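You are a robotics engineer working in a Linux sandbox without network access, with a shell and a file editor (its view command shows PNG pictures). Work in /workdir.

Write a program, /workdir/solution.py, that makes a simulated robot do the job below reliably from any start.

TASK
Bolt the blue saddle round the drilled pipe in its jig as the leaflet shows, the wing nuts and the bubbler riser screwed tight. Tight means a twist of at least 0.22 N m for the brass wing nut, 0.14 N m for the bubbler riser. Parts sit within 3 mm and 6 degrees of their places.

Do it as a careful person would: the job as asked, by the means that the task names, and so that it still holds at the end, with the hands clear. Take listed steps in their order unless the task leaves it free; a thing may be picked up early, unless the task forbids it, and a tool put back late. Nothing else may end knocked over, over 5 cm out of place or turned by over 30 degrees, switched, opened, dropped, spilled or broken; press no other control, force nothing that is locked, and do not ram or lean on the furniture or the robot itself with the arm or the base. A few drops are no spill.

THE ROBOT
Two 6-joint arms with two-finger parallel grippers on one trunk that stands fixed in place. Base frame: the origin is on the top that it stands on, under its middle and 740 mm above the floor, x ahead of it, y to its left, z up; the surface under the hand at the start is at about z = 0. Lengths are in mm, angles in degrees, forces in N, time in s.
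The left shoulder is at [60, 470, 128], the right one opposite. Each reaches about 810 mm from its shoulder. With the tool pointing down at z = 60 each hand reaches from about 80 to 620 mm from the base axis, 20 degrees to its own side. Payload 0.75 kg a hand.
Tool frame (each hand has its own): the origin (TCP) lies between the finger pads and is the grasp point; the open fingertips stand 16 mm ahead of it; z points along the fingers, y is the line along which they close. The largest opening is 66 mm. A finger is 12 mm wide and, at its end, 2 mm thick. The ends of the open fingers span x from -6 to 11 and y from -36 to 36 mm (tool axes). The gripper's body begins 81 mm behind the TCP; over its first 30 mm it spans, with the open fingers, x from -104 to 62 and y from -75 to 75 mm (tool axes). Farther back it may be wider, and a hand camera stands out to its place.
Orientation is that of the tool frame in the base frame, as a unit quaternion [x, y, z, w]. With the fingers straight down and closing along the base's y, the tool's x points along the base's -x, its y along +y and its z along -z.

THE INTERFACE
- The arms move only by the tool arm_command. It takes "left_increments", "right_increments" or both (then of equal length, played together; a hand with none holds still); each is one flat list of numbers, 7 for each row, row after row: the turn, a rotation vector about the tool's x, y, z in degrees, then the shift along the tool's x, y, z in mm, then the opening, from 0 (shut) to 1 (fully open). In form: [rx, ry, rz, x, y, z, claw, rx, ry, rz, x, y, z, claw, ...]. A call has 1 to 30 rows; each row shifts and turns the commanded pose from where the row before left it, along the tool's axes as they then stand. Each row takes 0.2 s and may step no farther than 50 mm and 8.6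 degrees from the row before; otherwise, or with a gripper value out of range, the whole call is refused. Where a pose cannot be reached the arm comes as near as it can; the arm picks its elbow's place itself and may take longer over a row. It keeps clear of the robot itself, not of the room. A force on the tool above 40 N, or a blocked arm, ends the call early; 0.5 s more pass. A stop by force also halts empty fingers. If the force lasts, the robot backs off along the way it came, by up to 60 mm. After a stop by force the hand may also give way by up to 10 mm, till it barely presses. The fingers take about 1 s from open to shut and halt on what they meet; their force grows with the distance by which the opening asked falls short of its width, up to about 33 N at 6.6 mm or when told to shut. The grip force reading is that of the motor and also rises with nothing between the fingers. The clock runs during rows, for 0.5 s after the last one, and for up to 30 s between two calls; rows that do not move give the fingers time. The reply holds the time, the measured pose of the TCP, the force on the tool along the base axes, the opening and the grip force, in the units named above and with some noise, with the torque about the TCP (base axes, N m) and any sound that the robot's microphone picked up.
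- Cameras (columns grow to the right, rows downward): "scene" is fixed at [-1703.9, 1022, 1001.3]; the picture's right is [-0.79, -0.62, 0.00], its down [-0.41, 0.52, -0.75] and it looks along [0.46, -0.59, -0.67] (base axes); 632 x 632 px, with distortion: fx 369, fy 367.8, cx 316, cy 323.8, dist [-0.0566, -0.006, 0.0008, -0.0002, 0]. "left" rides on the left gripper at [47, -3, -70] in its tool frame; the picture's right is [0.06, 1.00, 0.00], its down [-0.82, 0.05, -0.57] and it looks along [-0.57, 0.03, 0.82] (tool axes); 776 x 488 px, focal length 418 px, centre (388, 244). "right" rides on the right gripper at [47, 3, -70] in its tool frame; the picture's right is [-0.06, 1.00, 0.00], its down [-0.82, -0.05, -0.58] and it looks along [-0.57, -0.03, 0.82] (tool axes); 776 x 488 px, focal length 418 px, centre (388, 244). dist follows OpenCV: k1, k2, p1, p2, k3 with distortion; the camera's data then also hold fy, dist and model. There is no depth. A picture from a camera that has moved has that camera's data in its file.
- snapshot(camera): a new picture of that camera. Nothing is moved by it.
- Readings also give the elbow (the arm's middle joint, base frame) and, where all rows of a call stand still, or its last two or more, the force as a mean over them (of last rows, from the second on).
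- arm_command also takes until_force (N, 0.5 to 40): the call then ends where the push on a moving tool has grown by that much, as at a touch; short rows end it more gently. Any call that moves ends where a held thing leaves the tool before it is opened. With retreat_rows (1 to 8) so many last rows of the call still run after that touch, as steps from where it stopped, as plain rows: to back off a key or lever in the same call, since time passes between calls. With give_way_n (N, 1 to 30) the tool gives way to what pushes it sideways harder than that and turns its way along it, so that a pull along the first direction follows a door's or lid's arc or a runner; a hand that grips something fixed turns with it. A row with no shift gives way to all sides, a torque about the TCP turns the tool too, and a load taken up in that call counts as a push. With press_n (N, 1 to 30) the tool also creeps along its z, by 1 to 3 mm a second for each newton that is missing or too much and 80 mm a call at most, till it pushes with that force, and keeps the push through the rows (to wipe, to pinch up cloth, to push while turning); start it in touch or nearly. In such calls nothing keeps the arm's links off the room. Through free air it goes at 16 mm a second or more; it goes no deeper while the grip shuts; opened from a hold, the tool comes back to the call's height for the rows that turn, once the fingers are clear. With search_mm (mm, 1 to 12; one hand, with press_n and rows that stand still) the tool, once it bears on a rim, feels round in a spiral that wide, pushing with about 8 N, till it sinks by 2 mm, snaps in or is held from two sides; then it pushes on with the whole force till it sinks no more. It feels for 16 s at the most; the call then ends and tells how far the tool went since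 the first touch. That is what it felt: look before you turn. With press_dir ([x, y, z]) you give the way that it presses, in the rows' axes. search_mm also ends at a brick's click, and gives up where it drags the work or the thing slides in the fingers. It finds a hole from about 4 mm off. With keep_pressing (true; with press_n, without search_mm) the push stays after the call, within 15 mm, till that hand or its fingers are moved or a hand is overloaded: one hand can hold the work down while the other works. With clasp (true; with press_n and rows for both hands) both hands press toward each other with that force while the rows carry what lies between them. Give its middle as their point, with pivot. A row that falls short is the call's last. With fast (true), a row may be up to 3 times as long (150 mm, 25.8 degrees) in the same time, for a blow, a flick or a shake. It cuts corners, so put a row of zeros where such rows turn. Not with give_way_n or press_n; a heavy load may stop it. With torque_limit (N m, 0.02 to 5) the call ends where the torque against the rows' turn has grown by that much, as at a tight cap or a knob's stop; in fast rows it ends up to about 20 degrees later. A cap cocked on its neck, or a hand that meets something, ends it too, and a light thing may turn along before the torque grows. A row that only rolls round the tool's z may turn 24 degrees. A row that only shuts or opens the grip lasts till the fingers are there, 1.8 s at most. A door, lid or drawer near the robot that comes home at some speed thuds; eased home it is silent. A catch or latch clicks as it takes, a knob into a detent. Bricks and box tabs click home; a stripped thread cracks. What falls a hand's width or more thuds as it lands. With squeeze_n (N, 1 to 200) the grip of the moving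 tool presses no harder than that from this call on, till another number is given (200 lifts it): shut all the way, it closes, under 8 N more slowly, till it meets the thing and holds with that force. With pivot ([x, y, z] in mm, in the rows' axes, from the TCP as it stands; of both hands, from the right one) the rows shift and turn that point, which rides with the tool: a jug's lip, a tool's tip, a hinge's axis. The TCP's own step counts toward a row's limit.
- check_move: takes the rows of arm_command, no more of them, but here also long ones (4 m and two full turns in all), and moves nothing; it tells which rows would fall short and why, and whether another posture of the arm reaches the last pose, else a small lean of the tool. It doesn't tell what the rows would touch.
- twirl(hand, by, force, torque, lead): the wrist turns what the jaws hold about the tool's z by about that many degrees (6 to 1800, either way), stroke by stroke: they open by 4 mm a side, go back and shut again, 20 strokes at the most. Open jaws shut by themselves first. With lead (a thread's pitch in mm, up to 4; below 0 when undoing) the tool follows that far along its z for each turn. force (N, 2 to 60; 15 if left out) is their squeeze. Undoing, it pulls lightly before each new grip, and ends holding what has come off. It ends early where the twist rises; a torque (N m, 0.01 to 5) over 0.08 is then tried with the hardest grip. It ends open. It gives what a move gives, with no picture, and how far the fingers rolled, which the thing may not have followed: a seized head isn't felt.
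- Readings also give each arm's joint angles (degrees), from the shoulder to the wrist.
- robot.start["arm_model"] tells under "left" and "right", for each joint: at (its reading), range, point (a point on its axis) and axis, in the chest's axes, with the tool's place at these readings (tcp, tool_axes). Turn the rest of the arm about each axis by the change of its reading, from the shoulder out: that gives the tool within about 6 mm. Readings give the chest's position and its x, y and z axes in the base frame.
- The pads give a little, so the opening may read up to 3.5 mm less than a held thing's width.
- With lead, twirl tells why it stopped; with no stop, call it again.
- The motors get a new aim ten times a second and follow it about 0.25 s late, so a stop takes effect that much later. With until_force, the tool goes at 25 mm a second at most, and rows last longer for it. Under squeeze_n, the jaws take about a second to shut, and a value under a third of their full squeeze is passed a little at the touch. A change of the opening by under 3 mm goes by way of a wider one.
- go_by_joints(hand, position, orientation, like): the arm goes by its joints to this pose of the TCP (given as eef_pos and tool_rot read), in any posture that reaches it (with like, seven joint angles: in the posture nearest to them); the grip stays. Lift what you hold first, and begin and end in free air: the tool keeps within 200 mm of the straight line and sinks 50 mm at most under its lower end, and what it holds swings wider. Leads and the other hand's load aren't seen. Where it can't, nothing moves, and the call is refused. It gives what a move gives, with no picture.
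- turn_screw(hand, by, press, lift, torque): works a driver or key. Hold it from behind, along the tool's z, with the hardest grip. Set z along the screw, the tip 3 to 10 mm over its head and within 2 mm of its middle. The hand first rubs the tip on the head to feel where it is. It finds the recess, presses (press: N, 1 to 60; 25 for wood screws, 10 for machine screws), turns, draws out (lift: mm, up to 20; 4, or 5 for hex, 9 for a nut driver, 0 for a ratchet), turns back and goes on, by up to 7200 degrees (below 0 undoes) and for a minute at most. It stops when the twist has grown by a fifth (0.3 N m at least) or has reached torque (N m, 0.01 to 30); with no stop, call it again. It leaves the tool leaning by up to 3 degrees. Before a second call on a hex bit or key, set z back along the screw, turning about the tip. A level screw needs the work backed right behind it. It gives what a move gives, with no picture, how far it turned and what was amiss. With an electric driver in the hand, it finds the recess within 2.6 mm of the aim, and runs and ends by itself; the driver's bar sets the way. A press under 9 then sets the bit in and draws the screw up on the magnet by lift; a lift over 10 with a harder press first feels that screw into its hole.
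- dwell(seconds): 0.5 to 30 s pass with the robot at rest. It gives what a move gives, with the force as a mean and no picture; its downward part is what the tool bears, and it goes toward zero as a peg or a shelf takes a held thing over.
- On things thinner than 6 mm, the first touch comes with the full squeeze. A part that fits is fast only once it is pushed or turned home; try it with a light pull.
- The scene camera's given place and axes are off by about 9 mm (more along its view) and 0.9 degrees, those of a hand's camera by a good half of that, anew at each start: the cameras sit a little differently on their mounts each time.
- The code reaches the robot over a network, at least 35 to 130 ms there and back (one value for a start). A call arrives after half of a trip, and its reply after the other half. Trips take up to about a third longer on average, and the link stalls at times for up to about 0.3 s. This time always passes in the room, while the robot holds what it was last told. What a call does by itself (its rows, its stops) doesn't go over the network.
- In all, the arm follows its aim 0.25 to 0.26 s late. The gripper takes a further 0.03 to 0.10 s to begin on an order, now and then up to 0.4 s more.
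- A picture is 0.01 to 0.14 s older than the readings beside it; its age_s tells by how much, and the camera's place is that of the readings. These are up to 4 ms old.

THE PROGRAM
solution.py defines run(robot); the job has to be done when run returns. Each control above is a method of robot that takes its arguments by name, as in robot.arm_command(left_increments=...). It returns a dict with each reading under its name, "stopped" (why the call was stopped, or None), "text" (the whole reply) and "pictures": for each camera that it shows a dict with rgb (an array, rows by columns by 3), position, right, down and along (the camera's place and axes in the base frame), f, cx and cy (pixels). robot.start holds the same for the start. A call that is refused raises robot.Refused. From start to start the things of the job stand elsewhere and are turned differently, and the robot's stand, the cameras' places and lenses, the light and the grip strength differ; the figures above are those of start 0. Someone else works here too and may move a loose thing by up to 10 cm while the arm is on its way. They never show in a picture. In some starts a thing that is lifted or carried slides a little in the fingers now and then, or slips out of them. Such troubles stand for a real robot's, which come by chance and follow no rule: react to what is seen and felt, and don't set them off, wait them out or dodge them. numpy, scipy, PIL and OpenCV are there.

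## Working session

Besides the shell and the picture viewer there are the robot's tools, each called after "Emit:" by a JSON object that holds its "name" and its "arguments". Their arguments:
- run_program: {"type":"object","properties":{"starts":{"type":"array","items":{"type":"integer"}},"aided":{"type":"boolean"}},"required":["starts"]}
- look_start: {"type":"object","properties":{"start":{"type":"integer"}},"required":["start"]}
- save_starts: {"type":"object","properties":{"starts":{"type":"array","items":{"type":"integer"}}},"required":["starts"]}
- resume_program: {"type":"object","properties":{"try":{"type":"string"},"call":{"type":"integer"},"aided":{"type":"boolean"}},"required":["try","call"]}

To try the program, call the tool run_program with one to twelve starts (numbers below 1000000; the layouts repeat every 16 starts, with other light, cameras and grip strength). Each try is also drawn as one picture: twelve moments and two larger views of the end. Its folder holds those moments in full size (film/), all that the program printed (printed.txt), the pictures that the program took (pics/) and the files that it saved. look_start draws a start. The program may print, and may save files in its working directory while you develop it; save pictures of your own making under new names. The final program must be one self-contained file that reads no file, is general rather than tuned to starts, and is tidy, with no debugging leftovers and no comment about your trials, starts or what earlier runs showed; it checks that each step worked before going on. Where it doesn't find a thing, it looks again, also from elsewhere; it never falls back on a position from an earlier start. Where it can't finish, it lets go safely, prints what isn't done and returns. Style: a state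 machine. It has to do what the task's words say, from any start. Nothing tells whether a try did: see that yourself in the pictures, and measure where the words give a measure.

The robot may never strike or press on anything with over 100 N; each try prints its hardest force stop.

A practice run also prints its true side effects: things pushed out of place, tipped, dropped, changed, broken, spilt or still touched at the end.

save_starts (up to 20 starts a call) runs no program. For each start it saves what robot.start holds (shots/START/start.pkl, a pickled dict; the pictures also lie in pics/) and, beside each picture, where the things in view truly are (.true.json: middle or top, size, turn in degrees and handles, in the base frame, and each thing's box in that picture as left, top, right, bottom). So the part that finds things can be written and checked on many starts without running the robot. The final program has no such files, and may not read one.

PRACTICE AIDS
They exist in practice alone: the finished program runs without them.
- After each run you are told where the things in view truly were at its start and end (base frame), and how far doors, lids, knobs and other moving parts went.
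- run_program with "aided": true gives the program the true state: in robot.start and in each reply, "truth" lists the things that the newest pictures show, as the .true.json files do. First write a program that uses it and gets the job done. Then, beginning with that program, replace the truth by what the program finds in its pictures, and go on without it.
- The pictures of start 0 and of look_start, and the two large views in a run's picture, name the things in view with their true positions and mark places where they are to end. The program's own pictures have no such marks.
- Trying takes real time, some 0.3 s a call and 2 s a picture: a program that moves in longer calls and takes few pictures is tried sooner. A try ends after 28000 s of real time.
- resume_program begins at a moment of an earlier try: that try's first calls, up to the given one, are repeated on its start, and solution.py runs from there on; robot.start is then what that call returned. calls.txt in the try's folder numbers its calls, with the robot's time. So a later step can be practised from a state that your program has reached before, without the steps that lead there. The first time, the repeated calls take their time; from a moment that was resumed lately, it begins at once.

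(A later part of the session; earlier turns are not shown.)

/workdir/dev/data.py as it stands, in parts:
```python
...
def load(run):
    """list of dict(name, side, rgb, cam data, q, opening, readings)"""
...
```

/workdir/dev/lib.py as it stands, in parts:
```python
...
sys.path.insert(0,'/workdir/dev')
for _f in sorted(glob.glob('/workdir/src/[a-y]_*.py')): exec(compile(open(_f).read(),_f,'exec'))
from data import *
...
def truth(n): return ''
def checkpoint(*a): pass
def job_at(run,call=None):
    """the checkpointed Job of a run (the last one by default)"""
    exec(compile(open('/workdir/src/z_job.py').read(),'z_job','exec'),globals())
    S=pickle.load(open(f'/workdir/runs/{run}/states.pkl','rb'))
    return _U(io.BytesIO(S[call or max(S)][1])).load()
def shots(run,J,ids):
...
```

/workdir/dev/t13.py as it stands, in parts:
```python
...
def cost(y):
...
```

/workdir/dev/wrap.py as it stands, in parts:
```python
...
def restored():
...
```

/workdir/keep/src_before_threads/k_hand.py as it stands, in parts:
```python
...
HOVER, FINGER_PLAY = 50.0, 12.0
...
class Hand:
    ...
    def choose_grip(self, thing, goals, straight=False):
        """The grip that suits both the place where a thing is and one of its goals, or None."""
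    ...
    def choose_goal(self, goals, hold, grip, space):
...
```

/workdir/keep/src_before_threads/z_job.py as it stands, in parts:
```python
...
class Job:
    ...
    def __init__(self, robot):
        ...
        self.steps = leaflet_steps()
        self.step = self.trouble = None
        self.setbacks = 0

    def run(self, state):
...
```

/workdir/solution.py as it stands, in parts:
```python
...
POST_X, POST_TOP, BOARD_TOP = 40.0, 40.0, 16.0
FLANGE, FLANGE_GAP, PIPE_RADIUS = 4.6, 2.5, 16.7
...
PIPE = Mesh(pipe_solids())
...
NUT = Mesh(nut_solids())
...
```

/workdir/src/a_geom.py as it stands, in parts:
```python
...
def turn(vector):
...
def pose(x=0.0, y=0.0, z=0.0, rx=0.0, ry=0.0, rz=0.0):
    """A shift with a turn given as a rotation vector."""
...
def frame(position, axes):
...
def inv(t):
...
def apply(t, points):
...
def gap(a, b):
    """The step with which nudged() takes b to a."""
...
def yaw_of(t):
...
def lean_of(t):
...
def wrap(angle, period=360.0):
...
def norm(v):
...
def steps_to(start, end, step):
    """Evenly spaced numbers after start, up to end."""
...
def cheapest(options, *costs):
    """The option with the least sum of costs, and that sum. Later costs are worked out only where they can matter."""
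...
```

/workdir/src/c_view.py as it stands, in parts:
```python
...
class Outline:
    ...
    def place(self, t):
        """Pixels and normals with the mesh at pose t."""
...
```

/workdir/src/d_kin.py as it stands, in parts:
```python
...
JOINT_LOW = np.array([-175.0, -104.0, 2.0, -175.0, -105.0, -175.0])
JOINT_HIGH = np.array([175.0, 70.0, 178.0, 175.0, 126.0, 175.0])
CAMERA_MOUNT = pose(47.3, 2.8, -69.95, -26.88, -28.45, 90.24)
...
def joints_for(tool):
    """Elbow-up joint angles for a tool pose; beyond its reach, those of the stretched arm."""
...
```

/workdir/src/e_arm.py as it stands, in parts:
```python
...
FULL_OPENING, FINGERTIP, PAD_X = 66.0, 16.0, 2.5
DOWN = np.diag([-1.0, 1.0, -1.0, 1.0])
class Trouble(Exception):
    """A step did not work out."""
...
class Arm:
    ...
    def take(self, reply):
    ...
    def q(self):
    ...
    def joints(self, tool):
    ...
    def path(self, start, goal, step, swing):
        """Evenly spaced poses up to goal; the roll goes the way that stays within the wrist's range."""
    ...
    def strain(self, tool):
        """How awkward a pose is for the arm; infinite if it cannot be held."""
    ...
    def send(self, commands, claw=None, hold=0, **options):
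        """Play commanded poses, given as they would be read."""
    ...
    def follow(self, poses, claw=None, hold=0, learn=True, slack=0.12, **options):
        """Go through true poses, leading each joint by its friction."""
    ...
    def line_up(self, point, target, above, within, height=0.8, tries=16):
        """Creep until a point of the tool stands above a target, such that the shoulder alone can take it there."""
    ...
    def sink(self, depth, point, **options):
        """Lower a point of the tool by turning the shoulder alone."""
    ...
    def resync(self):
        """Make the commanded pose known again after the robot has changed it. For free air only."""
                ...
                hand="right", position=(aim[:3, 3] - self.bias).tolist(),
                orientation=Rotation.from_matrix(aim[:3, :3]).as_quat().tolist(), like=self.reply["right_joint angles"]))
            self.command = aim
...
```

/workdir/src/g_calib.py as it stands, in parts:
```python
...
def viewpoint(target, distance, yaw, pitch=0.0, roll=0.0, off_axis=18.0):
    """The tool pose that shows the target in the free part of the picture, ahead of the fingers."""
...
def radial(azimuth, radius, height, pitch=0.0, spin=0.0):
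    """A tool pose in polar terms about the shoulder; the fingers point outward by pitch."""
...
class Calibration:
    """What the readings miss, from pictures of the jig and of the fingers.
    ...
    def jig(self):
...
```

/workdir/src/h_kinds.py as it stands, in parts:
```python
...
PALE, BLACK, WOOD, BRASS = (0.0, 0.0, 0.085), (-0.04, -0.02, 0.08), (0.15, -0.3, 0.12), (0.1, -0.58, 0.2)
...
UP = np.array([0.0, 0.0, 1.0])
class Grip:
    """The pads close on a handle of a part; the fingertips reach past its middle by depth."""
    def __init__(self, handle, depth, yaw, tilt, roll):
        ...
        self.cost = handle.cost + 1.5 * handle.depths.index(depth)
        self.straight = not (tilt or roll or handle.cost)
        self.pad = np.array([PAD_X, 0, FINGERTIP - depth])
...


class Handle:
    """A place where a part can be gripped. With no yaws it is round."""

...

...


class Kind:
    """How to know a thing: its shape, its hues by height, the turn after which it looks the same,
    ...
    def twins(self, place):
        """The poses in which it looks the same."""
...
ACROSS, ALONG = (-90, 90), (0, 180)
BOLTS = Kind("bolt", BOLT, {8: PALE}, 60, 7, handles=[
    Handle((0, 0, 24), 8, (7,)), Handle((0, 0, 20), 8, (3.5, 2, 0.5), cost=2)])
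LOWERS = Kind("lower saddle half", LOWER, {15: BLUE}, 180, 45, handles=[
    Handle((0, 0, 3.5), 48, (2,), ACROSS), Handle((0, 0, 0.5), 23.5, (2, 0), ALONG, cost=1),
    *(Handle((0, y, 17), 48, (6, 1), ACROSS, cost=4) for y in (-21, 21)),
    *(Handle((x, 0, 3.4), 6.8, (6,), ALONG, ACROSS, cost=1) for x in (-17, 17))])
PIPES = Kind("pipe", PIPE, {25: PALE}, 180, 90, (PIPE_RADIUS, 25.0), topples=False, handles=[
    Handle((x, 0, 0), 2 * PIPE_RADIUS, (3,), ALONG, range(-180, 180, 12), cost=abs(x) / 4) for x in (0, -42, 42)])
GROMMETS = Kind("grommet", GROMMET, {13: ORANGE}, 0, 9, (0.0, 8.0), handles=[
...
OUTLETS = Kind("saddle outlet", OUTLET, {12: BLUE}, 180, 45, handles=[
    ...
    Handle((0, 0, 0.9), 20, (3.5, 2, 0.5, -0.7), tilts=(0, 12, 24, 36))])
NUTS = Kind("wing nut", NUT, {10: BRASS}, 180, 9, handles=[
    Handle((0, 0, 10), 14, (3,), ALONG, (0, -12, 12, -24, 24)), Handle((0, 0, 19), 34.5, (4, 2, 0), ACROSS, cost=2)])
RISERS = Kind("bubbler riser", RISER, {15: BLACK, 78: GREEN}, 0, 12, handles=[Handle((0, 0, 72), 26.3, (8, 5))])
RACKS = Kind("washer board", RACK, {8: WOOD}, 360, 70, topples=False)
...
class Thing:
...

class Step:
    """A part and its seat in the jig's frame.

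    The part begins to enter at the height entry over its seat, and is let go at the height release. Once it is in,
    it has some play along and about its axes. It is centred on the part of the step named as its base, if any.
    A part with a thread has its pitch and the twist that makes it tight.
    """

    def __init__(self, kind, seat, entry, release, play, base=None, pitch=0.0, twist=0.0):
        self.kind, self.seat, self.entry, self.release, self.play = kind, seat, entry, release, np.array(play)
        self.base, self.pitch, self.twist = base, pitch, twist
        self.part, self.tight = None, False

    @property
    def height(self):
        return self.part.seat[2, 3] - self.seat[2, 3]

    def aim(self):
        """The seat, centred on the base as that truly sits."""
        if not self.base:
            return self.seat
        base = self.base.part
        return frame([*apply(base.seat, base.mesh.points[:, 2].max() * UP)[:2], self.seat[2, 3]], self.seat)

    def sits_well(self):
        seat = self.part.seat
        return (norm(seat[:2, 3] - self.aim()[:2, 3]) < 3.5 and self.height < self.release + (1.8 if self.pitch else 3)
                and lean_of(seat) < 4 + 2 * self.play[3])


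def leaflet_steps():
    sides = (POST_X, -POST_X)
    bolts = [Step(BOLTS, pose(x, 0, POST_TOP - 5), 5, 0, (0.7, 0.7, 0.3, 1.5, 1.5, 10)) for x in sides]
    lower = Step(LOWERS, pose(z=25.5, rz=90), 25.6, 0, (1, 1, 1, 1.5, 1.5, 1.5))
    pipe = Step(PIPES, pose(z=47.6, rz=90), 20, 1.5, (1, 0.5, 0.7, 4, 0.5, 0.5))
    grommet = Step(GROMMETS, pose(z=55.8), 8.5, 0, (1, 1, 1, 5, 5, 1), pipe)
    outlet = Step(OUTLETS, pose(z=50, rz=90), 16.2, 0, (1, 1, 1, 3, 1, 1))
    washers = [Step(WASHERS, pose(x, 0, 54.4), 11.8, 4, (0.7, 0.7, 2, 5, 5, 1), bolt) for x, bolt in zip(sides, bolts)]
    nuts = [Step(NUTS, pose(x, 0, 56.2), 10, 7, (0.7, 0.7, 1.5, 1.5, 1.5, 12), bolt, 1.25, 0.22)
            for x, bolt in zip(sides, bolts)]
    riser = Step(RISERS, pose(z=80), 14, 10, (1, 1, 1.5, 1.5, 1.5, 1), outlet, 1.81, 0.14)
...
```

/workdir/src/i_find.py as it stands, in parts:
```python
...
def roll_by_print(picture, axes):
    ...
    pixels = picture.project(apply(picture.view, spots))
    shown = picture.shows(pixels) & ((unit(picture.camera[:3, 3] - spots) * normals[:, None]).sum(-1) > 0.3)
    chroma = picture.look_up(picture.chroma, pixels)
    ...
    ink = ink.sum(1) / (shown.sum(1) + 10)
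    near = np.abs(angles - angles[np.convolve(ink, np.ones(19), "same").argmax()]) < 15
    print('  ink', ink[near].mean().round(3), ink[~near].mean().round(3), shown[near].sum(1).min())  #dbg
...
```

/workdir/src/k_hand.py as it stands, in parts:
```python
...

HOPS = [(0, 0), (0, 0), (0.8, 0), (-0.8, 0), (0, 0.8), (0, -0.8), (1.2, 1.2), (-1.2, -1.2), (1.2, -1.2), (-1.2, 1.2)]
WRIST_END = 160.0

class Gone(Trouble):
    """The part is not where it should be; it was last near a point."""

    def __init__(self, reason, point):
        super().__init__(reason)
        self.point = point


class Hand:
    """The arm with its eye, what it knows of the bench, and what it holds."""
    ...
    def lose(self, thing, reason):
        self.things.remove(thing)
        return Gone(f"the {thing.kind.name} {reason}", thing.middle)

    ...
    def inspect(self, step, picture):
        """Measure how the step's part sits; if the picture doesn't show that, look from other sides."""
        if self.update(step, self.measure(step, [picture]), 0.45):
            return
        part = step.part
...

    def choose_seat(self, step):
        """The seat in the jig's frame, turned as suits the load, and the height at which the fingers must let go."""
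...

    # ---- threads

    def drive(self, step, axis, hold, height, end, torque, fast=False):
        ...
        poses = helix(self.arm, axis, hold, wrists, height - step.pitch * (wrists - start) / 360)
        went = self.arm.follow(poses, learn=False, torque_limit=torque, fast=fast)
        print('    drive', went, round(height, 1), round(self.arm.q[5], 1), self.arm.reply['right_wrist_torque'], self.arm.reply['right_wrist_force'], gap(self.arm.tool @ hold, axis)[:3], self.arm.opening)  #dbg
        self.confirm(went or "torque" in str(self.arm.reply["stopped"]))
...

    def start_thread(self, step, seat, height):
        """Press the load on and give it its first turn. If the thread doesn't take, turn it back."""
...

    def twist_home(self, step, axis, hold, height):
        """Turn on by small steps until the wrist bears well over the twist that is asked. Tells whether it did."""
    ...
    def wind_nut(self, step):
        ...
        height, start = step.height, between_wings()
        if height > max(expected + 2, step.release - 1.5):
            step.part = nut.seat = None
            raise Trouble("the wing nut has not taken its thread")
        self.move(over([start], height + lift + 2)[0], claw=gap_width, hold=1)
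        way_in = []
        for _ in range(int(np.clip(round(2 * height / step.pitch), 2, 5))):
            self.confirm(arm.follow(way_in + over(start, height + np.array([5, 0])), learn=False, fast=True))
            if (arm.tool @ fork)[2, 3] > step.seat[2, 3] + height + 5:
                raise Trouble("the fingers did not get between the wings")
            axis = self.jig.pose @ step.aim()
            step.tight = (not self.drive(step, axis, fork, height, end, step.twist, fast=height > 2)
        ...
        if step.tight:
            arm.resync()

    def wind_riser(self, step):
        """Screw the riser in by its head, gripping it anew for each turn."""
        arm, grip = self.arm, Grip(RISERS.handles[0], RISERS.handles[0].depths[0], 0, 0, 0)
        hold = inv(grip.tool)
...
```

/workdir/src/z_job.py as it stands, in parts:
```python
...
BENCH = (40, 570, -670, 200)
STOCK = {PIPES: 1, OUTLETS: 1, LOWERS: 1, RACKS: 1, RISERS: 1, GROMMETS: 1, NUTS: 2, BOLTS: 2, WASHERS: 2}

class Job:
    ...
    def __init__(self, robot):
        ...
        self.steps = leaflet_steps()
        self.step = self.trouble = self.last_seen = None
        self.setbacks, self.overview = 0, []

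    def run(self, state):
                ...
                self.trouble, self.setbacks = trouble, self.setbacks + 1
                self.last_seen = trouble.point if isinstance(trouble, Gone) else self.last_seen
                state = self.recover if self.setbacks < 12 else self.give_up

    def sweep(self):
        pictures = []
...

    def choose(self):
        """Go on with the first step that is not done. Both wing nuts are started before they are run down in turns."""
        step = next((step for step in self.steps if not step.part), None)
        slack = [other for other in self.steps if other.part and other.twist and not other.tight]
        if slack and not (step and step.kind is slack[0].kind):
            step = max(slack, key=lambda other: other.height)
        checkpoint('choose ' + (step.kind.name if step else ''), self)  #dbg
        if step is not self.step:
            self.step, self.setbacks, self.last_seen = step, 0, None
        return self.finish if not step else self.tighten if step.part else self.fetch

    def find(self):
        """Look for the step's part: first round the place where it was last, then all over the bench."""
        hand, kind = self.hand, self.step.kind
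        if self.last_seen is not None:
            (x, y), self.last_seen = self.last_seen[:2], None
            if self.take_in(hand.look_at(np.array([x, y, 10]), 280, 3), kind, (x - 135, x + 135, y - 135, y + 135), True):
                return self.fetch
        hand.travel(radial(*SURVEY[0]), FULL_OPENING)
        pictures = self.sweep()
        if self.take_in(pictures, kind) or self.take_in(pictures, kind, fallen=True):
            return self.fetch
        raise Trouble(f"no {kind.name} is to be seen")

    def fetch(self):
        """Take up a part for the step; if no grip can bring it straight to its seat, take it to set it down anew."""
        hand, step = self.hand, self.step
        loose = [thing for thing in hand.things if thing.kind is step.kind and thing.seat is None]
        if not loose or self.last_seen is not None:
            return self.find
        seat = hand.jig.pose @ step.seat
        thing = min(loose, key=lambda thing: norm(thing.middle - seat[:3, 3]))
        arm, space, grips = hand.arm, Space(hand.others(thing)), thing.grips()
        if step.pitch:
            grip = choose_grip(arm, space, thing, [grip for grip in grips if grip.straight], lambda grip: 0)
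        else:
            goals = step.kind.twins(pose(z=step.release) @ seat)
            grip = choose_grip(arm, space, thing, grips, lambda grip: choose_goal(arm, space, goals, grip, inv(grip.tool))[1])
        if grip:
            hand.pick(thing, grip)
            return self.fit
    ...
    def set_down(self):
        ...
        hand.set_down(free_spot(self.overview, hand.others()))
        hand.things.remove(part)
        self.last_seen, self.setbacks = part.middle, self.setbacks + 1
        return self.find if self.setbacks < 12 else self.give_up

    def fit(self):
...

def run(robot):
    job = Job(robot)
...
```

```bash
cd /workdir && cp -r src keep/src_020 && python3 - <<'E'
import re
def sub(f,a,b):
    s=open(f).read();assert s.count(a)==1,(f,a,s.count(a));open(f,'w').write(s.replace(a,b))
def between(f,a,b,new):
    s=open(f).read();i=s.index(a);k=s.index(b,i) if b else len(s);open(f,'w').write(s[:i]+new+s[k:])
f='src/i_find.py'
sub(f,".sum(-1) > 0.3)",".sum(-1) > 0.2)")
sub(f,"argmax()]) < 15","argmax()]) < 14")
f='src/h_kinds.py'
sub(f,"self.straight = not (tilt or roll or handle.cost)","self.straight = np.hypot(tilt, roll) < 35 and not handle.cost")
between(f,'NUTS = Kind(','RISERS = ','''NUTS = Kind("wing nut", NUT, {10: BRASS}, 180, 9, handles=[
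    Handle((0, 0, 6), 14.5, (3, 0.5), ALONG, (0, -12, 12, -24, 24)), Handle((0, 0, 19), 34.5, (4, 2, 0), ACROSS, cost=2)])
''')
between(f,'class Step:',None,'''class Step:
    """A part and its seat in the jig's frame.

    On its way down the part passes gates: heights over its seat at which it must be centred, on the seat or on the
    part of an earlier step. It is let go at the height release, and then has some play along and about its axes.
    A part with a thread has its pitch, the twist that makes it tight, and the handle by which it is turned.
    """

    def __init__(self, kind, seat, gates, release, play, pitch=0.0, twist=0.0, handle=None):
        self.kind, self.seat, self.gates, self.release, self.play = kind, seat, gates, release, np.array(play)
        self.entry, self.base = gates[0]
        self.pitch, self.twist, self.handle = pitch, twist, handle
        self.part, self.tight = None, False

    @property
    def height(self):
        return self.part.seat[2, 3] - self.seat[2, 3]

    @property
    def done(self):
        return bool(self.part) and (self.tight or not self.twist)

    def mouth(self):
        """Where its part, as it truly sits, takes the next one: at its top, or at the grommet's flange."""
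        return apply(self.part.seat, (9.6 if self.kind is GROMMETS else self.kind.mesh.points[:, 2].max()) * UP)[:2]

    def aim(self):
        """The seat, centred on the part that it is entered on."""
        return frame([*self.base.mouth(), self.seat[2, 3]], self.seat) if self.base else self.seat

    def sits_well(self):
        seat = self.part.seat
        centred = self.kind is not GROMMETS or norm(self.mouth() - self.base.mouth()) < 1.6
        return (centred and norm(seat[:2, 3] - self.aim()[:2, 3]) < 3.5 and self.height < self.release + 3.5
                and lean_of(seat) < 4 + 2 * self.play[3])


def leaflet_steps():
    sides = (POST_X, -POST_X)
    bolts = [Step(BOLTS, pose(x, 0, POST_TOP - 5), [(5, None)], -2, (0.7, 0.7, 0.3, 1.5, 1.5, 10)) for x in sides]
    lower = Step(LOWERS, pose(z=25.5, rz=90), [(25.6, None)], -1, (1, 1, 1, 1.5, 1.5, 1.5))
    pipe = Step(PIPES, pose(z=47.6, rz=90), [(20, None)], 1.5, (1, 0.5, 0.7, 4, 0.5, 0.5))
    grommet = Step(GROMMETS, pose(z=55.8), [(8.5, pipe), (2.5, pipe)], 0.5, (1, 1, 1, 5, 5, 1))
    outlet = Step(OUTLETS, pose(z=49.3, rz=90), [(16.9, None), (7, grommet)], 0.7, (1, 1, 1, 3, 1, 1))
    washers = [Step(WASHERS, pose(x, 0, 54.4), [(11.8, bolt)], 4, (0.7, 0.7, 2, 5, 5, 1)) for x, bolt in zip(sides, bolts)]
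    nuts = [Step(NUTS, pose(x, 0, 56.2), [(10, bolt)], 7, (0.7, 0.7, 1.5, 1.5, 1.5, 12), 1.25, 0.22,
                 Handle((0, 0, 10), 14.5, (3,))) for x, bolt in zip(sides, bolts)]
    riser = Step(RISERS, pose(z=80), [(13.5, outlet)], 10, (1, 1, 1.5, 1.5, 1.5, 1), 1.81, 0.14, RISERS.handles[0])
    return [*bolts, lower, pipe, grommet, outlet, *washers, *nuts, riser]
''')
sub(f,'''        seat = self.part.seat
        centred''','''        seat = self.part.seat
        centred''')
sub(f,"self.height < self.release + 3.5\n","self.height < max(self.release, 0) + 3\n")
f='src/k_hand.py'
sub(f,", (1.2, 1.2), (-1.2, -1.2), (1.2, -1.2), (-1.2, 1.2)]",", (1.4, 0), (-1.4, 0)]")
between(f,'    def choose_seat(','    # ---- threads','''    def choose_place(self, step, grip, hold, release, space):
        """The pose over its seat at which a part that is held so is best let go, and its cost."""
        seat = pose(z=max(release, 0)) @ self.jig.pose @ step.aim()
        if not step.pitch:
            return choose_goal(self.arm, space, step.kind.twins(seat), grip, hold)
        goals = helix(self.arm, seat, hold, np.arange(-WRIST_END, 0, 15), 0)
        return choose_goal(self.arm, space, [goal @ hold for goal in goals], grip, hold,
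                           lambda goal: (self.arm.joints(goal @ inv(hold))[5] + WRIST_END) / 30)

    def choose_seat(self, step):
        """The seat in the jig's frame, turned as suits the load, and the height at which the fingers must let go."""
        space = Space(self.others())
        for release in (step.release, *max(step.release, 0) + np.arange(1, 4)):
            goal = self.choose_place(step, self.grip, self.hold, release, space)[0]
            if goal is not None:
                return pose(z=-max(release, 0)) @ inv(self.jig.pose) @ goal, release
        raise Trouble(f"the {step.kind.name} can't be fitted as it is held")

    def over(self, seat, height):
        """The tool pose with the load at a height over a seat."""
        return pose(z=height) @ self.jig.pose @ seat @ inv(self.hold)

    def height_over(self, seat):
        return (self.arm.tool @ self.hold)[2, 3] - seat[2, 3]

    def insert(self, step):
        """Bring the load over its seat and feel it in, trying a little to each side where it sticks."""
        seat, release = self.choose_seat(step)
        self.travel(self.over(seat, step.entry + 30))
        picture = self.look()
        self.see_load(picture)
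        if step.base:
            self.update(step.base, self.measure(step.base, [picture]), 0.45)
        seat, release = self.choose_seat(step)
        if norm(gap(self.over(seat, 0), self.arm.tool)[3:]) > 12:
            self.travel(self.over(seat, step.entry + 30))
        gates = list(step.gates)
        for hop in HOPS:
            while gates and (self.pass_gate(seat, *gates[0], hop, release) or step.pitch):
                gates, hop = gates[1:], (0, 0)
            if not gates:
                if self.start_thread(step, self.load.pose) if step.pitch else self.lower_home(step, seat, release):
                    return
                gates = list(step.gates)
        raise Trouble(f"the {step.kind.name} does not go in")

    def pass_gate(self, seat, entry, base, hop, release):
        """Centre the load just over a gate and lower it. Tells whether it went through."""
        arm = self.arm
        self.move(self.over(seat, entry + 5), step=8)
        self.see_load(self.look())
        self.move(self.over(seat, entry + 2.5), step=8)
        point, shift = self.hold[:3, 3], np.clip(base.mouth() - seat[:2, 3], -1.2, 1.2) if base else 0
        arm.line_up(point, apply(self.jig.pose, seat[:3, 3] + [*np.add(shift, hop), entry]), 2, 0.4)
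        self.confirm()
        print('  gate', entry, hop, shift, 'jig', self.calibration.support, gap(arm.tool @ self.hold, self.jig.pose @ seat))  #dbg
        for depth in (3.5, 4.5):
            self.confirm(arm.sink(self.height_over(seat) - max(entry - depth, release), point))
            print('      at', gap(arm.tool @ self.hold, self.jig.pose @ seat), arm.reply['right_wrist_force'])  #dbg
            if self.height_over(seat) < max(entry - 2.5, release + 1.2):
                return True
        return False

    def lower_home(self, step, seat, release):
        """Lower the load the rest of the way. Tells whether it got there."""
        for level in np.arange(release + 4, self.height_over(seat) - 3, 6)[::-1]:
            self.move(self.over(seat, level), step=2, learn=False)
            print('      at', gap(self.arm.tool @ self.hold, self.jig.pose @ seat), self.arm.reply['right_wrist_force'])  #dbg
            if self.height_over(seat) > level + 5:
                return False
        for _ in range(2):
            if self.height_over(seat) > max(release, 0) + 1.2:
                self.confirm(self.arm.sink(self.height_over(seat) - release, self.hold[:3, 3]))
                print('      at', gap(self.arm.tool @ self.hold, self.jig.pose @ seat), self.arm.reply['right_wrist_force'])  #dbg
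        self.see_load(self.look())
        return self.height_over(seat) < max(release, 0) + 3 and lean_of(self.load.pose) < 8 + 2 * step.play[3]

    def true_pipe(self, step):
        """If the pipe has rolled, roll it back by its free end. Tells whether it had to."""
        arm, pipe, space = self.arm, step.part, Space(self.others(step.part))
        axes = self.jig.pose @ step.seat
        grips = [Grip(Handle((x, 0, 0), 2 * PIPE_RADIUS, (3,)), 3, yaw, 0, 0) for x in (-57, 57) for yaw in ALONG]
        grip = cheapest(grips, lambda g: arm.strain(axes @ g.tool) + space.crowding(axes @ g.tool, g.opening))[0]
        if not grip:
            raise Trouble("the pipe's ends can't be reached")
        tool = axes @ grip.tool
        self.travel(viewpoint(apply(axes, grip.point), 150, yaw_of(tool @ DOWN)), FULL_OPENING)
        picture = self.look()
        seen = refine([picture], Thing(PIPE, axes, PIPES), (1, 1, 0.5, 0.01, 0.5, 0.5), self.others(pipe), centre=axes)
        roll = roll_by_print(picture, seen.pose)
        print('  roll', roll, round(seen.merit, 2), truth('pipe'))  #dbg
        if roll is None or abs(roll) < 3:
            return False
        self.travel(tool @ pose(z=-HOVER))
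        self.move(tool, claw=grip.opening, step=12)
        arm.send([], 0, hold=2)
        self.move(axes @ pose(rx=-roll) @ inv(axes) @ arm.tool, swing=2, learn=False)
        self.grip = grip
        self.let_go()
        pipe.seat = pose(rz=yaw_of(pipe.seat) - yaw_of(step.seat)) @ step.seat
        return True

''')
between(f,'    def start_thread(','    def twist_home(','''    def start_thread(self, step, place):
        """Grip the part anew as it stands on its thread, press it on and give it a turn. If it binds, turn it back."""
        arm, axis = self.arm, self.jig.pose @ step.aim()
        self.grip = Grip(step.handle, step.handle.depths[0], 0, 0, 0)
        self.hold, before = inv(self.grip.tool), arm.q[5]
        wrist = arm.joints(frame(axis[:3, 3], pose(rz=yaw_of(place))) @ self.grip.tool)[5]
        wrist = before + wrap(wrist - before, step.kind.period or 1)
        arm.send([], self.grip.width + 5, hold=1)
        self.move(helix(arm, axis, self.hold, [wrist], step.release)[0], step=3, swing=4)
        arm.send([], 0, hold=1)
        print('    regrip', arm.opening, gap(arm.tool @ self.hold, axis), truth(step.kind.name))  #dbg
        if self.drive(step, axis, self.hold, step.release - 3.5, WRIST_END, 0.15):
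            return True
        wrists = steps_to(arm.q[5], -WRIST_END - 5, 16)
        self.confirm(arm.follow(helix(arm, axis, self.hold, wrists, np.linspace(0, 2, len(wrists)) + step.release),
                                learn=False, fast=True))
        return False

''')
sub(f,"gap(self.arm.tool @ hold, axis)[:3], self.arm.opening)  #dbg","gap(self.arm.tool @ hold, axis)[:3], self.arm.opening, truth(step.kind.name))  #dbg")
sub(f,'''        if height > max(expected + 2, step.release - 1.5):
            step.part = nut.seat = None
            raise Trouble("the wing nut has not taken its thread")
        self.move(over([start], height + lift + 2)[0], claw=gap_width, hold=1)
''','''        self.move(over([start], height + lift + 2)[0], claw=gap_width, hold=1)
        if height > max(expected + 2, step.release - 1.5):
            self.start_thread(step, nut.pose)
            nut.seat = inv(self.jig.pose) @ arm.tool @ self.hold
            self.let_go()
            raise Trouble("the wing nut had not taken its thread")
''')
sub(f,"Grip(RISERS.handles[0], RISERS.handles[0].depths[0], 0, 0, 0)","Grip(step.handle, step.handle.depths[0], 0, 0, 0)")

f='src/z_job.py'
sub(f,'''        self.step = self.trouble = self.last_seen = None
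        self.setbacks, self.overview = 0, []
''','''        self.step = self.trouble = None
        self.setbacks, self.overview, self.last_seen, self.pipe_is_true = 0, [], {}, False
''')
between(f,"                self.last_seen = trouble.point","    def sweep",'''                if isinstance(trouble, Gone):
                    self.last_seen[trouble.thing.kind] = trouble.thing.middle
                state = self.recover if self.setbacks < PATIENCE else self.give_up

''')
sub(f,"STOCK = {","PATIENCE = 16\nPATIENCE = 7  #dbg\nSTOCK = {")
sub(f,"        arm.resync()\n        hand.move(raised(arm, arm.tool, 310","        del hand.things[2:]\n        arm.resync()\n        hand.move(raised(arm, arm.tool, 310")
between(f,"    def choose(self)","def run(robot)",'''    def choose(self):
        """Go on with the first step that is not done. Both wing nuts are started before they are run down in turns."""
        step = next((step for step in self.steps if not step.part), None)
        slack = [other for other in self.steps if other.part and not other.done]
        if slack and not (step and step.kind is slack[0].kind):
            step = max(slack, key=lambda other: other.height)
        checkpoint('choose ' + (step.kind.name if step else ''), self)  #dbg
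        self.step = step
        if not step:
            return self.finish
        if not self.pipe_is_true and (step.kind is OUTLETS or step.part):
            return self.true_pipe
        return self.tighten if step.part else self.fetch

    def find(self):
        """Look for the step's part: first round the place where it was last, then all over the bench."""
        hand, kind = self.hand, self.step.kind
        if kind in self.last_seen:
            x, y = self.last_seen.pop(kind)[:2]
            if self.take_in(hand.look_at(np.array([x, y, 10]), 280, 3), kind, (x - 135, x + 135, y - 135, y + 135), True):
                return self.fetch
        hand.travel(radial(*SURVEY[0]), FULL_OPENING)
        pictures = self.sweep()
        if self.take_in(pictures, kind) or self.take_in(pictures, kind, fallen=True):
            return self.fetch
        raise Trouble(f"no {kind.name} is to be seen")

    def fetch(self):
        """Take up a part for the step; if no grip can bring it straight to its seat, take it to set it down anew."""
        hand, step = self.hand, self.step
        loose = [thing for thing in hand.things if thing.kind is step.kind and thing.seat is None]
        if not loose or step.kind in self.last_seen:
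            return self.find
        thing = min(loose, key=lambda thing: norm(thing.middle - apply(hand.jig.pose, step.seat[:3, 3])))
        arm, space, grips = hand.arm, Space(hand.others(thing)), thing.grips()
        grip = choose_grip(arm, space, thing, [grip for grip in grips if grip.straight or not step.pitch],
                           lambda grip: hand.choose_place(step, grip, inv(grip.tool), step.release, space)[1])
        if grip:
            hand.pick(thing, grip)
            return self.fit
        spot = free_spot(self.overview, hand.others(thing))
        grip = choose_grip(arm, space, thing, grips, lambda grip: choose_rest(arm, space, step.kind, spot, grip, inv(grip.tool))[1])
        if not grip:
            raise hand.lose(thing, "can't be gripped where it lies")
        hand.pick(thing, grip)
        return self.set_down

    def set_down(self):
        """Leave the load on the table, where it is then found anew."""
        hand, part = self.hand, self.hand.load
        hand.set_down(free_spot(self.overview, hand.others()))
        raise hand.lose(part, "had to be set down")

    def fit(self):
        """Put the load in its place. If it slips out right over it, it may well have dropped in."""
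        hand, step, part = self.hand, self.step, self.hand.load
        self.pipe_is_true &= step.kind is RISERS
        try:
            hand.insert(step)
        except Gone:
            if norm((inv(hand.jig.pose) @ part.pose)[:2, 3] - step.aim()[:2, 3]) > 6:
                raise
            hand.things.append(part)
        lift = pose(z=step.release if step.pitch else 0, rz=yaw_of(inv(hand.jig.pose) @ part.pose))
        step.part, part.seat = part, pose(*step.aim()[:3, 3]) @ lift
        hand.move_jig()
        hand.let_go()
        return self.check

    def check(self):
        """See that the part sits in its place, and how the parts sit on which later ones are centred."""
        hand, step, part = self.hand, self.step, self.step.part
        picture = hand.look()
        hand.inspect(step, picture)
        if not step.sits_well():
            step.part = part.seat = None
            raise Trouble(f"the {step.kind.name} sits badly")
        for base in {later.base for later in self.steps if later.base and later.base.part and not later.part} - {step}:
            hand.update(base, hand.measure(base, [picture]), 0.45)
        return self.choose

    def review(self):
        """Look again at the part that was laid in last, in case it has been disturbed."""
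        fitted = [step for step in self.steps if step.part]
        if not fitted or fitted[-1].twist:
            return self.choose
        self.step = fitted[-1]
        return self.check

    def true_pipe(self):
        """The pipe rolls easily; its hole must be on top before it is covered and before it is clamped."""
        self.pipe_is_true = not self.hand.true_pipe(next(step for step in self.steps if step.kind is PIPES))
        if self.pipe_is_true:
            return self.choose
        raise Trouble("the pipe had rolled")

    def tighten(self):
        hand, step = self.hand, self.step
        before = step.height
        (hand.wind_nut if step.kind is NUTS else hand.wind_riser)(step)
        if not step.tight and step.height < -5:
            raise Trouble(f"the {step.kind.name} does not get tight")
        if step.height < before - 0.8:
            for other in self.steps:
                other.tight &= other is step or other.kind is not step.kind
        return self.choose

    def recover(self):
        """Get the hand clear of things again after a trouble. A part that won't go in is set down and gripped anew."""
        hand, arm = self.hand, self.hand.arm
        if not hand.load and arm.opening < FULL_OPENING - 3:
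            arm.send([], min(arm.opening + 6, FULL_OPENING), hold=1)
        if arm.tool[2, 3] < 200:
            arm.move(raised(arm, arm.tool, 50), step=12)
        arm.resync()
        hand.confirm()
        if hand.load:
            return self.set_down
        if not self.step:
            return self.survey
        return self.review if self.setbacks > 1 or norm(arm.tool[:2, 3] - hand.jig.pose[:2, 3]) < 150 else self.choose

    def give_up(self):
        """Let go safely and tell what is left."""
        hand, arm = self.hand, self.hand.arm
        print("Not done:", ", ".join(step.kind.name for step in self.steps if not step.done), "-", self.trouble)
        try:
            if hand.load:
                hand.set_down(free_spot(self.overview, hand.others()))
        except Trouble as trouble:
            print("The part in the hand could not be set down with care:", trouble)
        arm.send([], min(arm.opening + 8, FULL_OPENING), hold=2)
        arm.move(raised(arm, arm.tool, 80), step=12)

    def finish(self):
        """Take the hand well away from the work."""
        self.hand.move(raised(self.hand.arm, self.hand.arm.tool, 80), claw=FULL_OPENING)
        print("Done: the saddle is bolted round the pipe; the wing nuts and the riser are tight.")


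''')
f='src/k_hand.py'
between(f,"class Gone(","class Hand",'''class Gone(Trouble):
    """A part is not where it was thought to be."""

    def __init__(self, thing, reason):
        super().__init__(f"the {thing.kind.name} {reason}")
        self.thing = thing


''')
sub(f,'return Gone(f"the {thing.kind.name} {reason}", thing.middle)','return Gone(thing, reason)')
E
python3 dev/build.py dev && grep -n "release" src/k_hand.py | head -40
```

```text
188:    def choose_place(self, step, grip, hold, release, space):
190:        seat = pose(z=max(release, 0)) @ self.jig.pose @ step.aim()
200:        for release in (step.release, *max(step.release, 0) + np.arange(1, 4)):
201:            goal = self.choose_place(step, self.grip, self.hold, release, space)[0]
203:                return pose(z=-max(release, 0)) @ inv(self.jig.pose) @ goal, release
215:        seat, release = self.choose_seat(step)
221:        seat, release = self.choose_seat(step)
226:            while gates and (self.pass_gate(seat, *gates[0], hop, release) or step.pitch):
229:                if self.start_thread(step, self.load.pose) if step.pitch else self.lower_home(step, seat, release):
234:    def pass_gate(self, seat, entry, base, hop, release):
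245:            self.confirm(arm.sink(self.height_over(seat) - max(entry - depth, release), point))
247:            if self.height_over(seat) < max(entry - 2.5, release + 1.2):
251:    def lower_home(self, step, seat, release):
253:        for level in np.arange(release + 4, self.height_over(seat) - 3, 6)[::-1]:
259:            if self.height_over(seat) > max(release, 0) + 1.2:
260:                self.confirm(self.arm.sink(self.height_over(seat) - release, self.hold[:3, 3]))
263:        return self.height_over(seat) < max(release, 0) + 3 and lean_of(self.load.pose) < 8 + 2 * step.play[3]
310:        self.move(helix(arm, axis, self.hold, [wrist], step.release)[0], step=3, swing=4)
313:        if self.drive(step, axis, self.hold, step.release - 3.5, WRIST_END, 0.15):
316:        self.confirm(arm.follow(helix(arm, axis, self.hold, wrists, np.linspace(0, 2, len(wrists)) + step.release),
346:        if height > max(expected + 2, step.release - 1.5):
```

```bash
cd /workdir && cat > dev/ed.py <<'E'
def sub(f,a,b):
    s=open(f).read();assert s.count(a)==1,(f,a,s.count(a));open(f,'w').write(s.replace(a,b))
def between(f,a,b,new):
    s=open(f).read();i=s.index(a);k=s.index(b,i) if b else len(s);open(f,'w').write(s[:i]+new+s[k:])
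A,B,C,E,F,G,H,I,J,K,Z=['/workdir/src/'+n+'.py' for n in 'a_geom b_mesh c_view e_arm f_models g_calib h_kinds i_find j_room k_hand z_job'.split()]
E
python3 - <<'X'
import sys;sys.path.insert(0,'dev')
from ed import *
sub(K,"                gates = list(step.gates)\n        raise","                gates, (seat, release) = list(step.gates), self.choose_seat(step)\n        raise")
sub(K,'''        """Measure how the step's part sits; if the picture doesn't show that, look from other sides."""
        if self.update(step, self.measure(step, [picture]), 0.45):
''','''        """Measure how the step's part sits; unless the picture shows that all is well, look from other sides too."""
        if self.update(step, self.measure(step, [picture]), 0.45) and step.sits_well():
''')
sub(Z,'''        self.setbacks, self.overview, self.last_seen, self.pipe_is_true = 0, [], {}, False
''','''        self.setbacks, self.overview, self.last_seen = 0, [], {}
        self.pipe_is_true = self.disturbed = False
''')
sub(Z,'''        if not step:
            return self.finish
''','''        if not step:
            return self.finish
        if self.setbacks >= PATIENCE:
            return self.give_up
        if self.disturbed:
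            return self.review
''')
sub(Z,'''        raise hand.lose(part, "had to be set down")
''','''        hand.things.remove(part)
        self.last_seen[part.kind], self.setbacks = part.middle, self.setbacks + 1
        return self.choose
''')
sub(Z,'''        fitted = [step for step in self.steps if step.part]
''','''        fitted, self.disturbed = [step for step in self.steps if step.part], False
''')
between(Z,"        if hand.load:\n            return self.set_down","    def give_up",'''        return self.set_down if hand.load else self.choose if self.step else self.survey

''')
sub(Z,"        if not hand.load and arm.opening <","        self.disturbed |= bool(norm(arm.tool[:2, 3] - hand.jig.pose[:2, 3]) < 130)\n        if not hand.load and arm.opening <")
X
cat > dev/mock.py <<'E'
"""mock.py run call: the state machine on a perfect robot with perfect sight, to catch slips of the pen"""
from lib import *
import time
run=sys.argv[1];J=job_at(run,int(sys.argv[2]));H=J.hand;A=H.arm
V,L=load('/workdir/runs/'+run)
N=Job.__new__(Job);Hand0=Hand;Hand=lambda r:H;Job.__init__(N,None);Hand=Hand0
N.overview=shots(run,J,range(13));J=N
for t in H.things:
    if t.kind: t.kind=t.kind
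class R:
    Refused=KeyError
    def __init__(s): s.t=0;s.at=A.command.copy();s.open=66;s.calls=0;s.pics=0
    def reply(s,stopped=None,tz=0):
        return dict(time_s=round(s.t,1),right_eef_pos=s.at[:3,3]-A.bias,right_tool_rot=Rotation.from_matrix(s.at[:3,:3]).as_quat(),right_opening=s.open,stopped=stopped,text='',
            right_wrist_force=[0,0,0],right_wrist_torque=[0,0,tz],right_finger_force=0,**{'right_joint angles':[0]*7})
    def arm_command(s,right_increments,**k):
        rows=np.reshape(right_increments,(-1,7));assert 0<len(rows)<=30;s.calls+=1
        m=3 if k.get('fast') else 1
        for r in rows:
            assert norm(r[:3])<=8.6*m and norm(r[3:6])<=50*m
            s.at=s.at@pose(*r[3:6],*r[:3]);s.t+=.2;s.open=66*r[6] or 24
            q=joints_for(s.at);assert (q>JOINT_LOW-.1).all() and (q<JOINT_HIGH+.1).all(),q
        s.t+=.6
        low=J.step and J.step.part and J.step.twist and J.step.height<.5
        return s.reply('torque' if low and 'torque_limit' in k else None,1)
    def go_by_joints(s,hand,position,orientation,like):
        s.at=frame(position+A.bias,Rotation.from_quat(orientation).as_matrix());return s.reply()
    def snapshot(s,camera):
        c=s.at@CAMERA_MOUNT;s.pics+=1
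        return dict(pictures=dict(right=dict(rgb=np.zeros((488,776,3),np.uint8),f=418,cx=388,cy=244,position=c[:3,3],right=c[:3,0],down=c[:3,1],along=c[:3,2])))
A.robot=H.robot=J.robot=R();A.lead=lambda q,w:np.zeros(6)
def refine(p,t,*a,**k):
    r=Thing(t.mesh,t.pose,t.kind,.8);r.support=r.last=np.float64(.8);return r
Calibration.see_jig=lambda *a,**k:True
rolls=[5,0,0,0]
def roll_by_print(*a): return rolls.pop(0)
t0=time.time();J.run(J.choose);print(A.robot.calls,A.robot.pics,time.time()-t0)
E
python3 dev/mock.py 020_start3 42 | grep -v "^  load\|^  pick\|settled\|shut\|seated" | cut -c1-140 | awk '!/drive|  at/ || ++n%8==0' | tail -150
```

```text
Traceback (most recent call last):
  File "/workdir/dev/mock.py", line 6, in <module>
    N=Job.__new__(Job);Hand0=Hand;Hand=lambda r:H;Job.__init__(N,None);Hand=Hand0
      ^^^
NameError: name 'Job' is not defined
```

```bash
cd /workdir && sed -i 's|^from lib import \*|exec(open("/workdir/dev/lib.py").read())|' dev/mock.py && python3 dev/mock.py 020_start3 42 | grep -v "^  load\|^  pick\|settled\|shut\|seated\|choose\|check" | cut -c1-120 | awk '!/drive|  at/ || ++n%8==0' | tail -150
```

```text
Traceback (most recent call last):
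  File "/workdir/dev/mock.py", line 5, in <module>
    V,L=load('/workdir/runs/'+run)
             ~~~~~~~~~~~~~~~~^~~~
TypeError: can only concatenate str (not "function") to str
```

```bash
cd /workdir && sed -i 's|^run=sys.argv\[1\];J=job_at(run,|RUN=sys.argv[1];J=job_at(RUN,|; s|^V,L=load.*||; s|shots(run,|shots(RUN,|' dev/mock.py && python3 dev/mock.py 020_start3 42 | grep -v "^  load\|^  pick\|settled\|shut\|seated\|choose\|check" | cut -c1-120 | awk '!/drive|  at/ || ++n%8==0' | tail -150
```

```text
>> fetch bolt 66.4
  grip bolt 0.0 (array([ 0.,  0., 24.]), array([2.5, 0. , 9. ]), (np.int64(30), np.int64(0), np.int64(0)))
>> fit bolt 8.6
  gate 5 (0, 0) 0 jig 0.7467226478701176 [ 0.19  0.27  7.06  0.02  0.08 -0.01]
>> fetch bolt 20.4
  grip bolt 0.0 (array([ 0.,  0., 24.]), array([2.5, 0. , 9. ]), (np.int64(60), np.int64(0), np.int64(0)))
>> fit bolt 28.8
  gate 5 (0, 0) 0 jig 0.7467226478701176 [ 0.11  0.36  7.14 -0.01  0.07 -0.01]
>> fetch lower saddle half 41.0
  grip lower saddle half 1.5 (array([0. , 0. , 3.5]), array([ 2.5,  0. , 14. ]), (np.int64(-90), np.int64(0), np.int64(0
>> fit lower saddle half 50.4
  gate 25.6 (0, 0) 0 jig 0.7467226478701176 [ 0.14  0.34 27.68  0.    0.07  0.07]
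>> fetch pipe 67.0
  grip pipe 1.7 (array([0., 0., 0.]), array([ 2.5,  0. , 13. ]), (np.int64(0), np.int64(0), np.int64(0)))
>> fit pipe 75.2
  gate 20 (0, 0) 0 jig 0.7467226478701176 [ 0.1   0.28 22.14 -0.02  0.05 -0.01]
      at [-0.6  -0.5  15.99 -0.76  0.65  0.  ] [0, 0, 0]
>> fetch grommet 90.0
  grip grommet 0.0 (array([ 0. ,  0. , 17.5]), array([ 2.5,  0. , 11.5]), (np.int64(75), np.int64(0), np.int64(0)))
>> fit grommet 97.8
  gate 8.5 (0, 0) [0. 0.] jig 0.7467226478701176 [ 0.03  0.03 11.04 -0.04 -0.05  0.06]
  gate 2.5 (0, 0) [0. 0.] jig 0.7467226478701176 [ 0.14  0.23  4.59 -0.07 -0.02  0.05]
>> true_pipe saddle outlet 112.2
  roll 5 0.8 
TROUBLE the pipe had rolled
>> recover saddle outlet 123.0
>> review saddle outlet 124.6
>> true_pipe saddle outlet 124.6
  roll 0 0.8 
>> fetch saddle outlet 126.2
  grip saddle outlet 0.0 (array([ 0.,  0., 37.]), array([2.5, 0. , 8. ]), (np.int64(180), np.int64(0), np.int64(0)))
>> fit saddle outlet 135.0
  gate 16.9 (0, 0) 0 jig 0.7467226478701176 [ 0.08  0.25 18.96 -0.01  0.08  0.  ]
  gate 7 (0, 0) [0. 0.] jig 0.7467226478701176 [ 0.22  0.15  9.12  0.    0.07 -0.04]
      at [-1.01 -1.22  0.14 -1.06  0.93 -0.04] [0, 0, 0]
>> fetch washer 152.2
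  grip washer 5.2 (array([0. , 0. , 0.9]), array([ 2.5,  0. , 12.5]), (np.int64(285), np.int64(24), np.int64(0)))
>> fit washer 161.4
  gate 11.8 (0, 0) [0. 0.] jig 0.7467226478701176 [ 0.    0.34 13.88 -0.06  0.02 -0.04]
>> fetch washer 174.8
  grip washer 4.3 (array([0. , 0. , 0.9]), array([ 2.5,  0. , 12.5]), (np.int64(270), np.int64(12), np.int64(0)))
>> fit washer 183.4
  gate 11.8 (0, 0) [0. 0.] jig 0.7467226478701176 [ 0.07  0.29 13.87 -0.04  0.07  0.08]
>> fetch wing nut 198.2
  grip wing nut 1.2 (array([0., 0., 6.]), array([ 2.5,  0. , 13. ]), (np.int64(0), np.int64(0), np.int64(0)))
>> fit wing nut 206.6
  gate 10 (0, 0) [0. 0.] jig 0.7467226478701176 [ 0.13  0.24 12.14 -0.03  0.02  0.05]
    regrip 24 [  -0.11    1.09    7.54    0.14    0.09 -155.73] 
>> fetch wing nut 230.2
  grip wing nut 1.2 (array([0., 0., 6.]), array([ 2.5,  0. , 13. ]), (np.int64(0), np.int64(0), np.int64(0)))
>> fit wing nut 239.0
  gate 10 (0, 0) [0. 0.] jig 0.7467226478701176 [ 0.21  0.21 12.08 -0.03  0.03  0.06]
    regrip 24 [   0.17    0.02    7.18    0.07   -0.06 -146.62] 
    drive True 3.5 160.2 [0, 0, 1] [0, 0, 0] [ 0.45 -0.33  2.6 ] 24 
>> true_pipe wing nut 263.2
  roll 0 0.8 
>> tighten wing nut 266.6
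>> tighten wing nut 298.6
    drive True 6.0 125.0 [0, 0, 1] [0, 0, 0] [-0.27 -0.11  5.28] 16.0 
>> tighten wing nut 331.6
>> tighten wing nut 369.8
    drive True 4.1 125.0 [0, 0, 1] [0, 0, 0] [-0.13  0.14  3.36] 16.0 
>> tighten wing nut 408.0
    twist 129.0 129.0 [0, 0, 1] 16.0 0
>> tighten wing nut 433.6
    drive False 0.4 125.0 [0, 0, 1] [0, 0, 0] [ 0.   -0.68 -0.85] 16.0 
    twist 129.0 128.9 [0, 0, 1] 16.0 0
>> tighten wing nut 459.4
    twist 129.0 129.0 [0, 0, 1] 16.0 0
>> fetch bubbler riser 475.2
  grip bubbler riser 1.2 (array([ 0.,  0., 72.]), array([2.5, 0. , 8. ]), (np.int64(75), np.int64(0), np.int64(0)))
>> fit bubbler riser 483.0
  gate 13.5 (0, 0) [0. 0.] jig 0.7467226478701176 [-0.07  0.05 15.75 -0.02  0.05 -0.01]
    regrip 24 [  -0.36    0.31    9.98    0.      0.01 -151.14] 
>> tighten bubbler riser 506.6
>> tighten bubbler riser 554.0
    drive True 2.6 160.2 [0, 0, 1] [0, 0, 0] [ 0.15 -0.41  0.84] 24 
    twist 82.0 81.9 [0, 0, 1] 24 0
>> finish None 596.4
Done: the saddle is bolted round the pipe; the wing nuts and the riser are tight.
313 89 14.644716739654541
```

```bash
cd /workdir
cat > dev/r1.py <<'E'
def renew(J):
    old=J.steps;J.steps=leaflet_steps()
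    for a,b in zip(old,J.steps): b.part,b.tight=a.part,a.tight
    J.step=None;J.last_seen={};J.pipe_is_true=J.disturbed=False
    return J
def overdo(J):
    H=J.hand
    def twist_home(step,axis,hold,height):
        arm=H.arm
        for wrist in np.arange(arm.q[5]+4,WRIST_END+10,4):
            arm.follow(helix(arm,axis,hold,[wrist],height),hold=2,learn=False)
            print('    over',round(wrist,1),round(arm.q[5],1),arm.reply['right_wrist_torque'],arm.opening,truth(step.kind.name))
            if 'crack' in arm.reply['text'] or arm.reply['right_wrist_torque'][2]>1.6 or arm.reply['stopped']: return True
        return True
    H.twist_home=twist_home
    H.wind_riser(J.steps[-1]);H.wind_nut(J.steps[-2])
def body(robot):
    J=renew(restored());J.hand.arm.take(robot.start);J.hand.arm.resync();J.run(J.choose)
    if J.steps[-1].tight: overdo(J)
E
python3 dev/build.py dev dev/r1.py 020_start3@289
```

```text
state choose wing nut
```

Emit:
{"name": "resume_program", "arguments": {"try": "020_start3", "call": 289, "aided": true}}

```text
start 3: the program ran to its end; ended at 747 s after 236 calls; force stops 0; side effects: none; picture: runs/021_start3/film.png
truly, at the start (base frame, mm): lower saddle half middle [181.0, -78.0, 10.0], turned -146.0 degrees; drilled pipe middle [430.0, -212.0, 25.0], turned -90.0 degrees; saddle outlet middle [471.0, -483.0, 22.0], turned 173.0 degrees; saddle bolt middle [380.0, -56.0, 15.0], turned -34.0 degrees; brass wing nut middle [425.0, -370.0, 12.0], turned -131.0 degrees; brass wing nut middle [326.0, -433.0, 12.0], turned -179.0 degrees; bubbler riser middle [154.0, -176.0, 44.0], turned 144.0 degrees; torn diaphragm middle [440.0, 330.0, 16.0], turned -90.0 degrees; green valve bonnet middle [350.0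, 650.0, 29.0], turned -90.0 degrees; valve leaflet middle [629.0, 460.0, 133.0], turned -90.0 degrees; tray middle [380.0, 225.0, 12.0], turned -90.0 degrees; test gauge middle [245.0, -600.0, 44.0], turned -90.0 degrees; pipe rest middle [429.0, -212.0, 11.0], turned -90.0 degrees; pump parts board middle [160.0, -600.0, 10.0], turned -90.0 degrees; washer board middle [364.0, 71.0, 8.0], turned -98.0 degrees
truly, at the end (base frame, mm): drilled pipe middle [301.0, -190.0, 48.0], turned -90.0 degrees; saddle outlet middle [299.0, -190.0, 72.0], turned -90.0 degrees; saddle bolt middle [205.0, -259.0, 5.0], turned 146.0 degrees; bubbler riser middle [154.0, -176.0, 44.0], turned 144.0 degrees; torn diaphragm middle [440.0, 330.0, 16.0], turned -90.0 degrees; green valve bonnet middle [350.0, 650.0, 29.0], turned -90.0 degrees; valve leaflet middle [629.0, 460.0, 133.0], turned -90.0 degrees; tray middle [380.0, 225.0, 12.0], turned -90.0 degrees; pipe rest middle [429.0, -212.0, 11.0], turned -90.0 degrees; washer board middle [364.0, 71.0, 8.0], turned -98.0 degrees
>> give_up wing nut 734.9
Not done: wing nut, wing nut, bubbler riser - no wing nut is to be seen
 cpu 68
```

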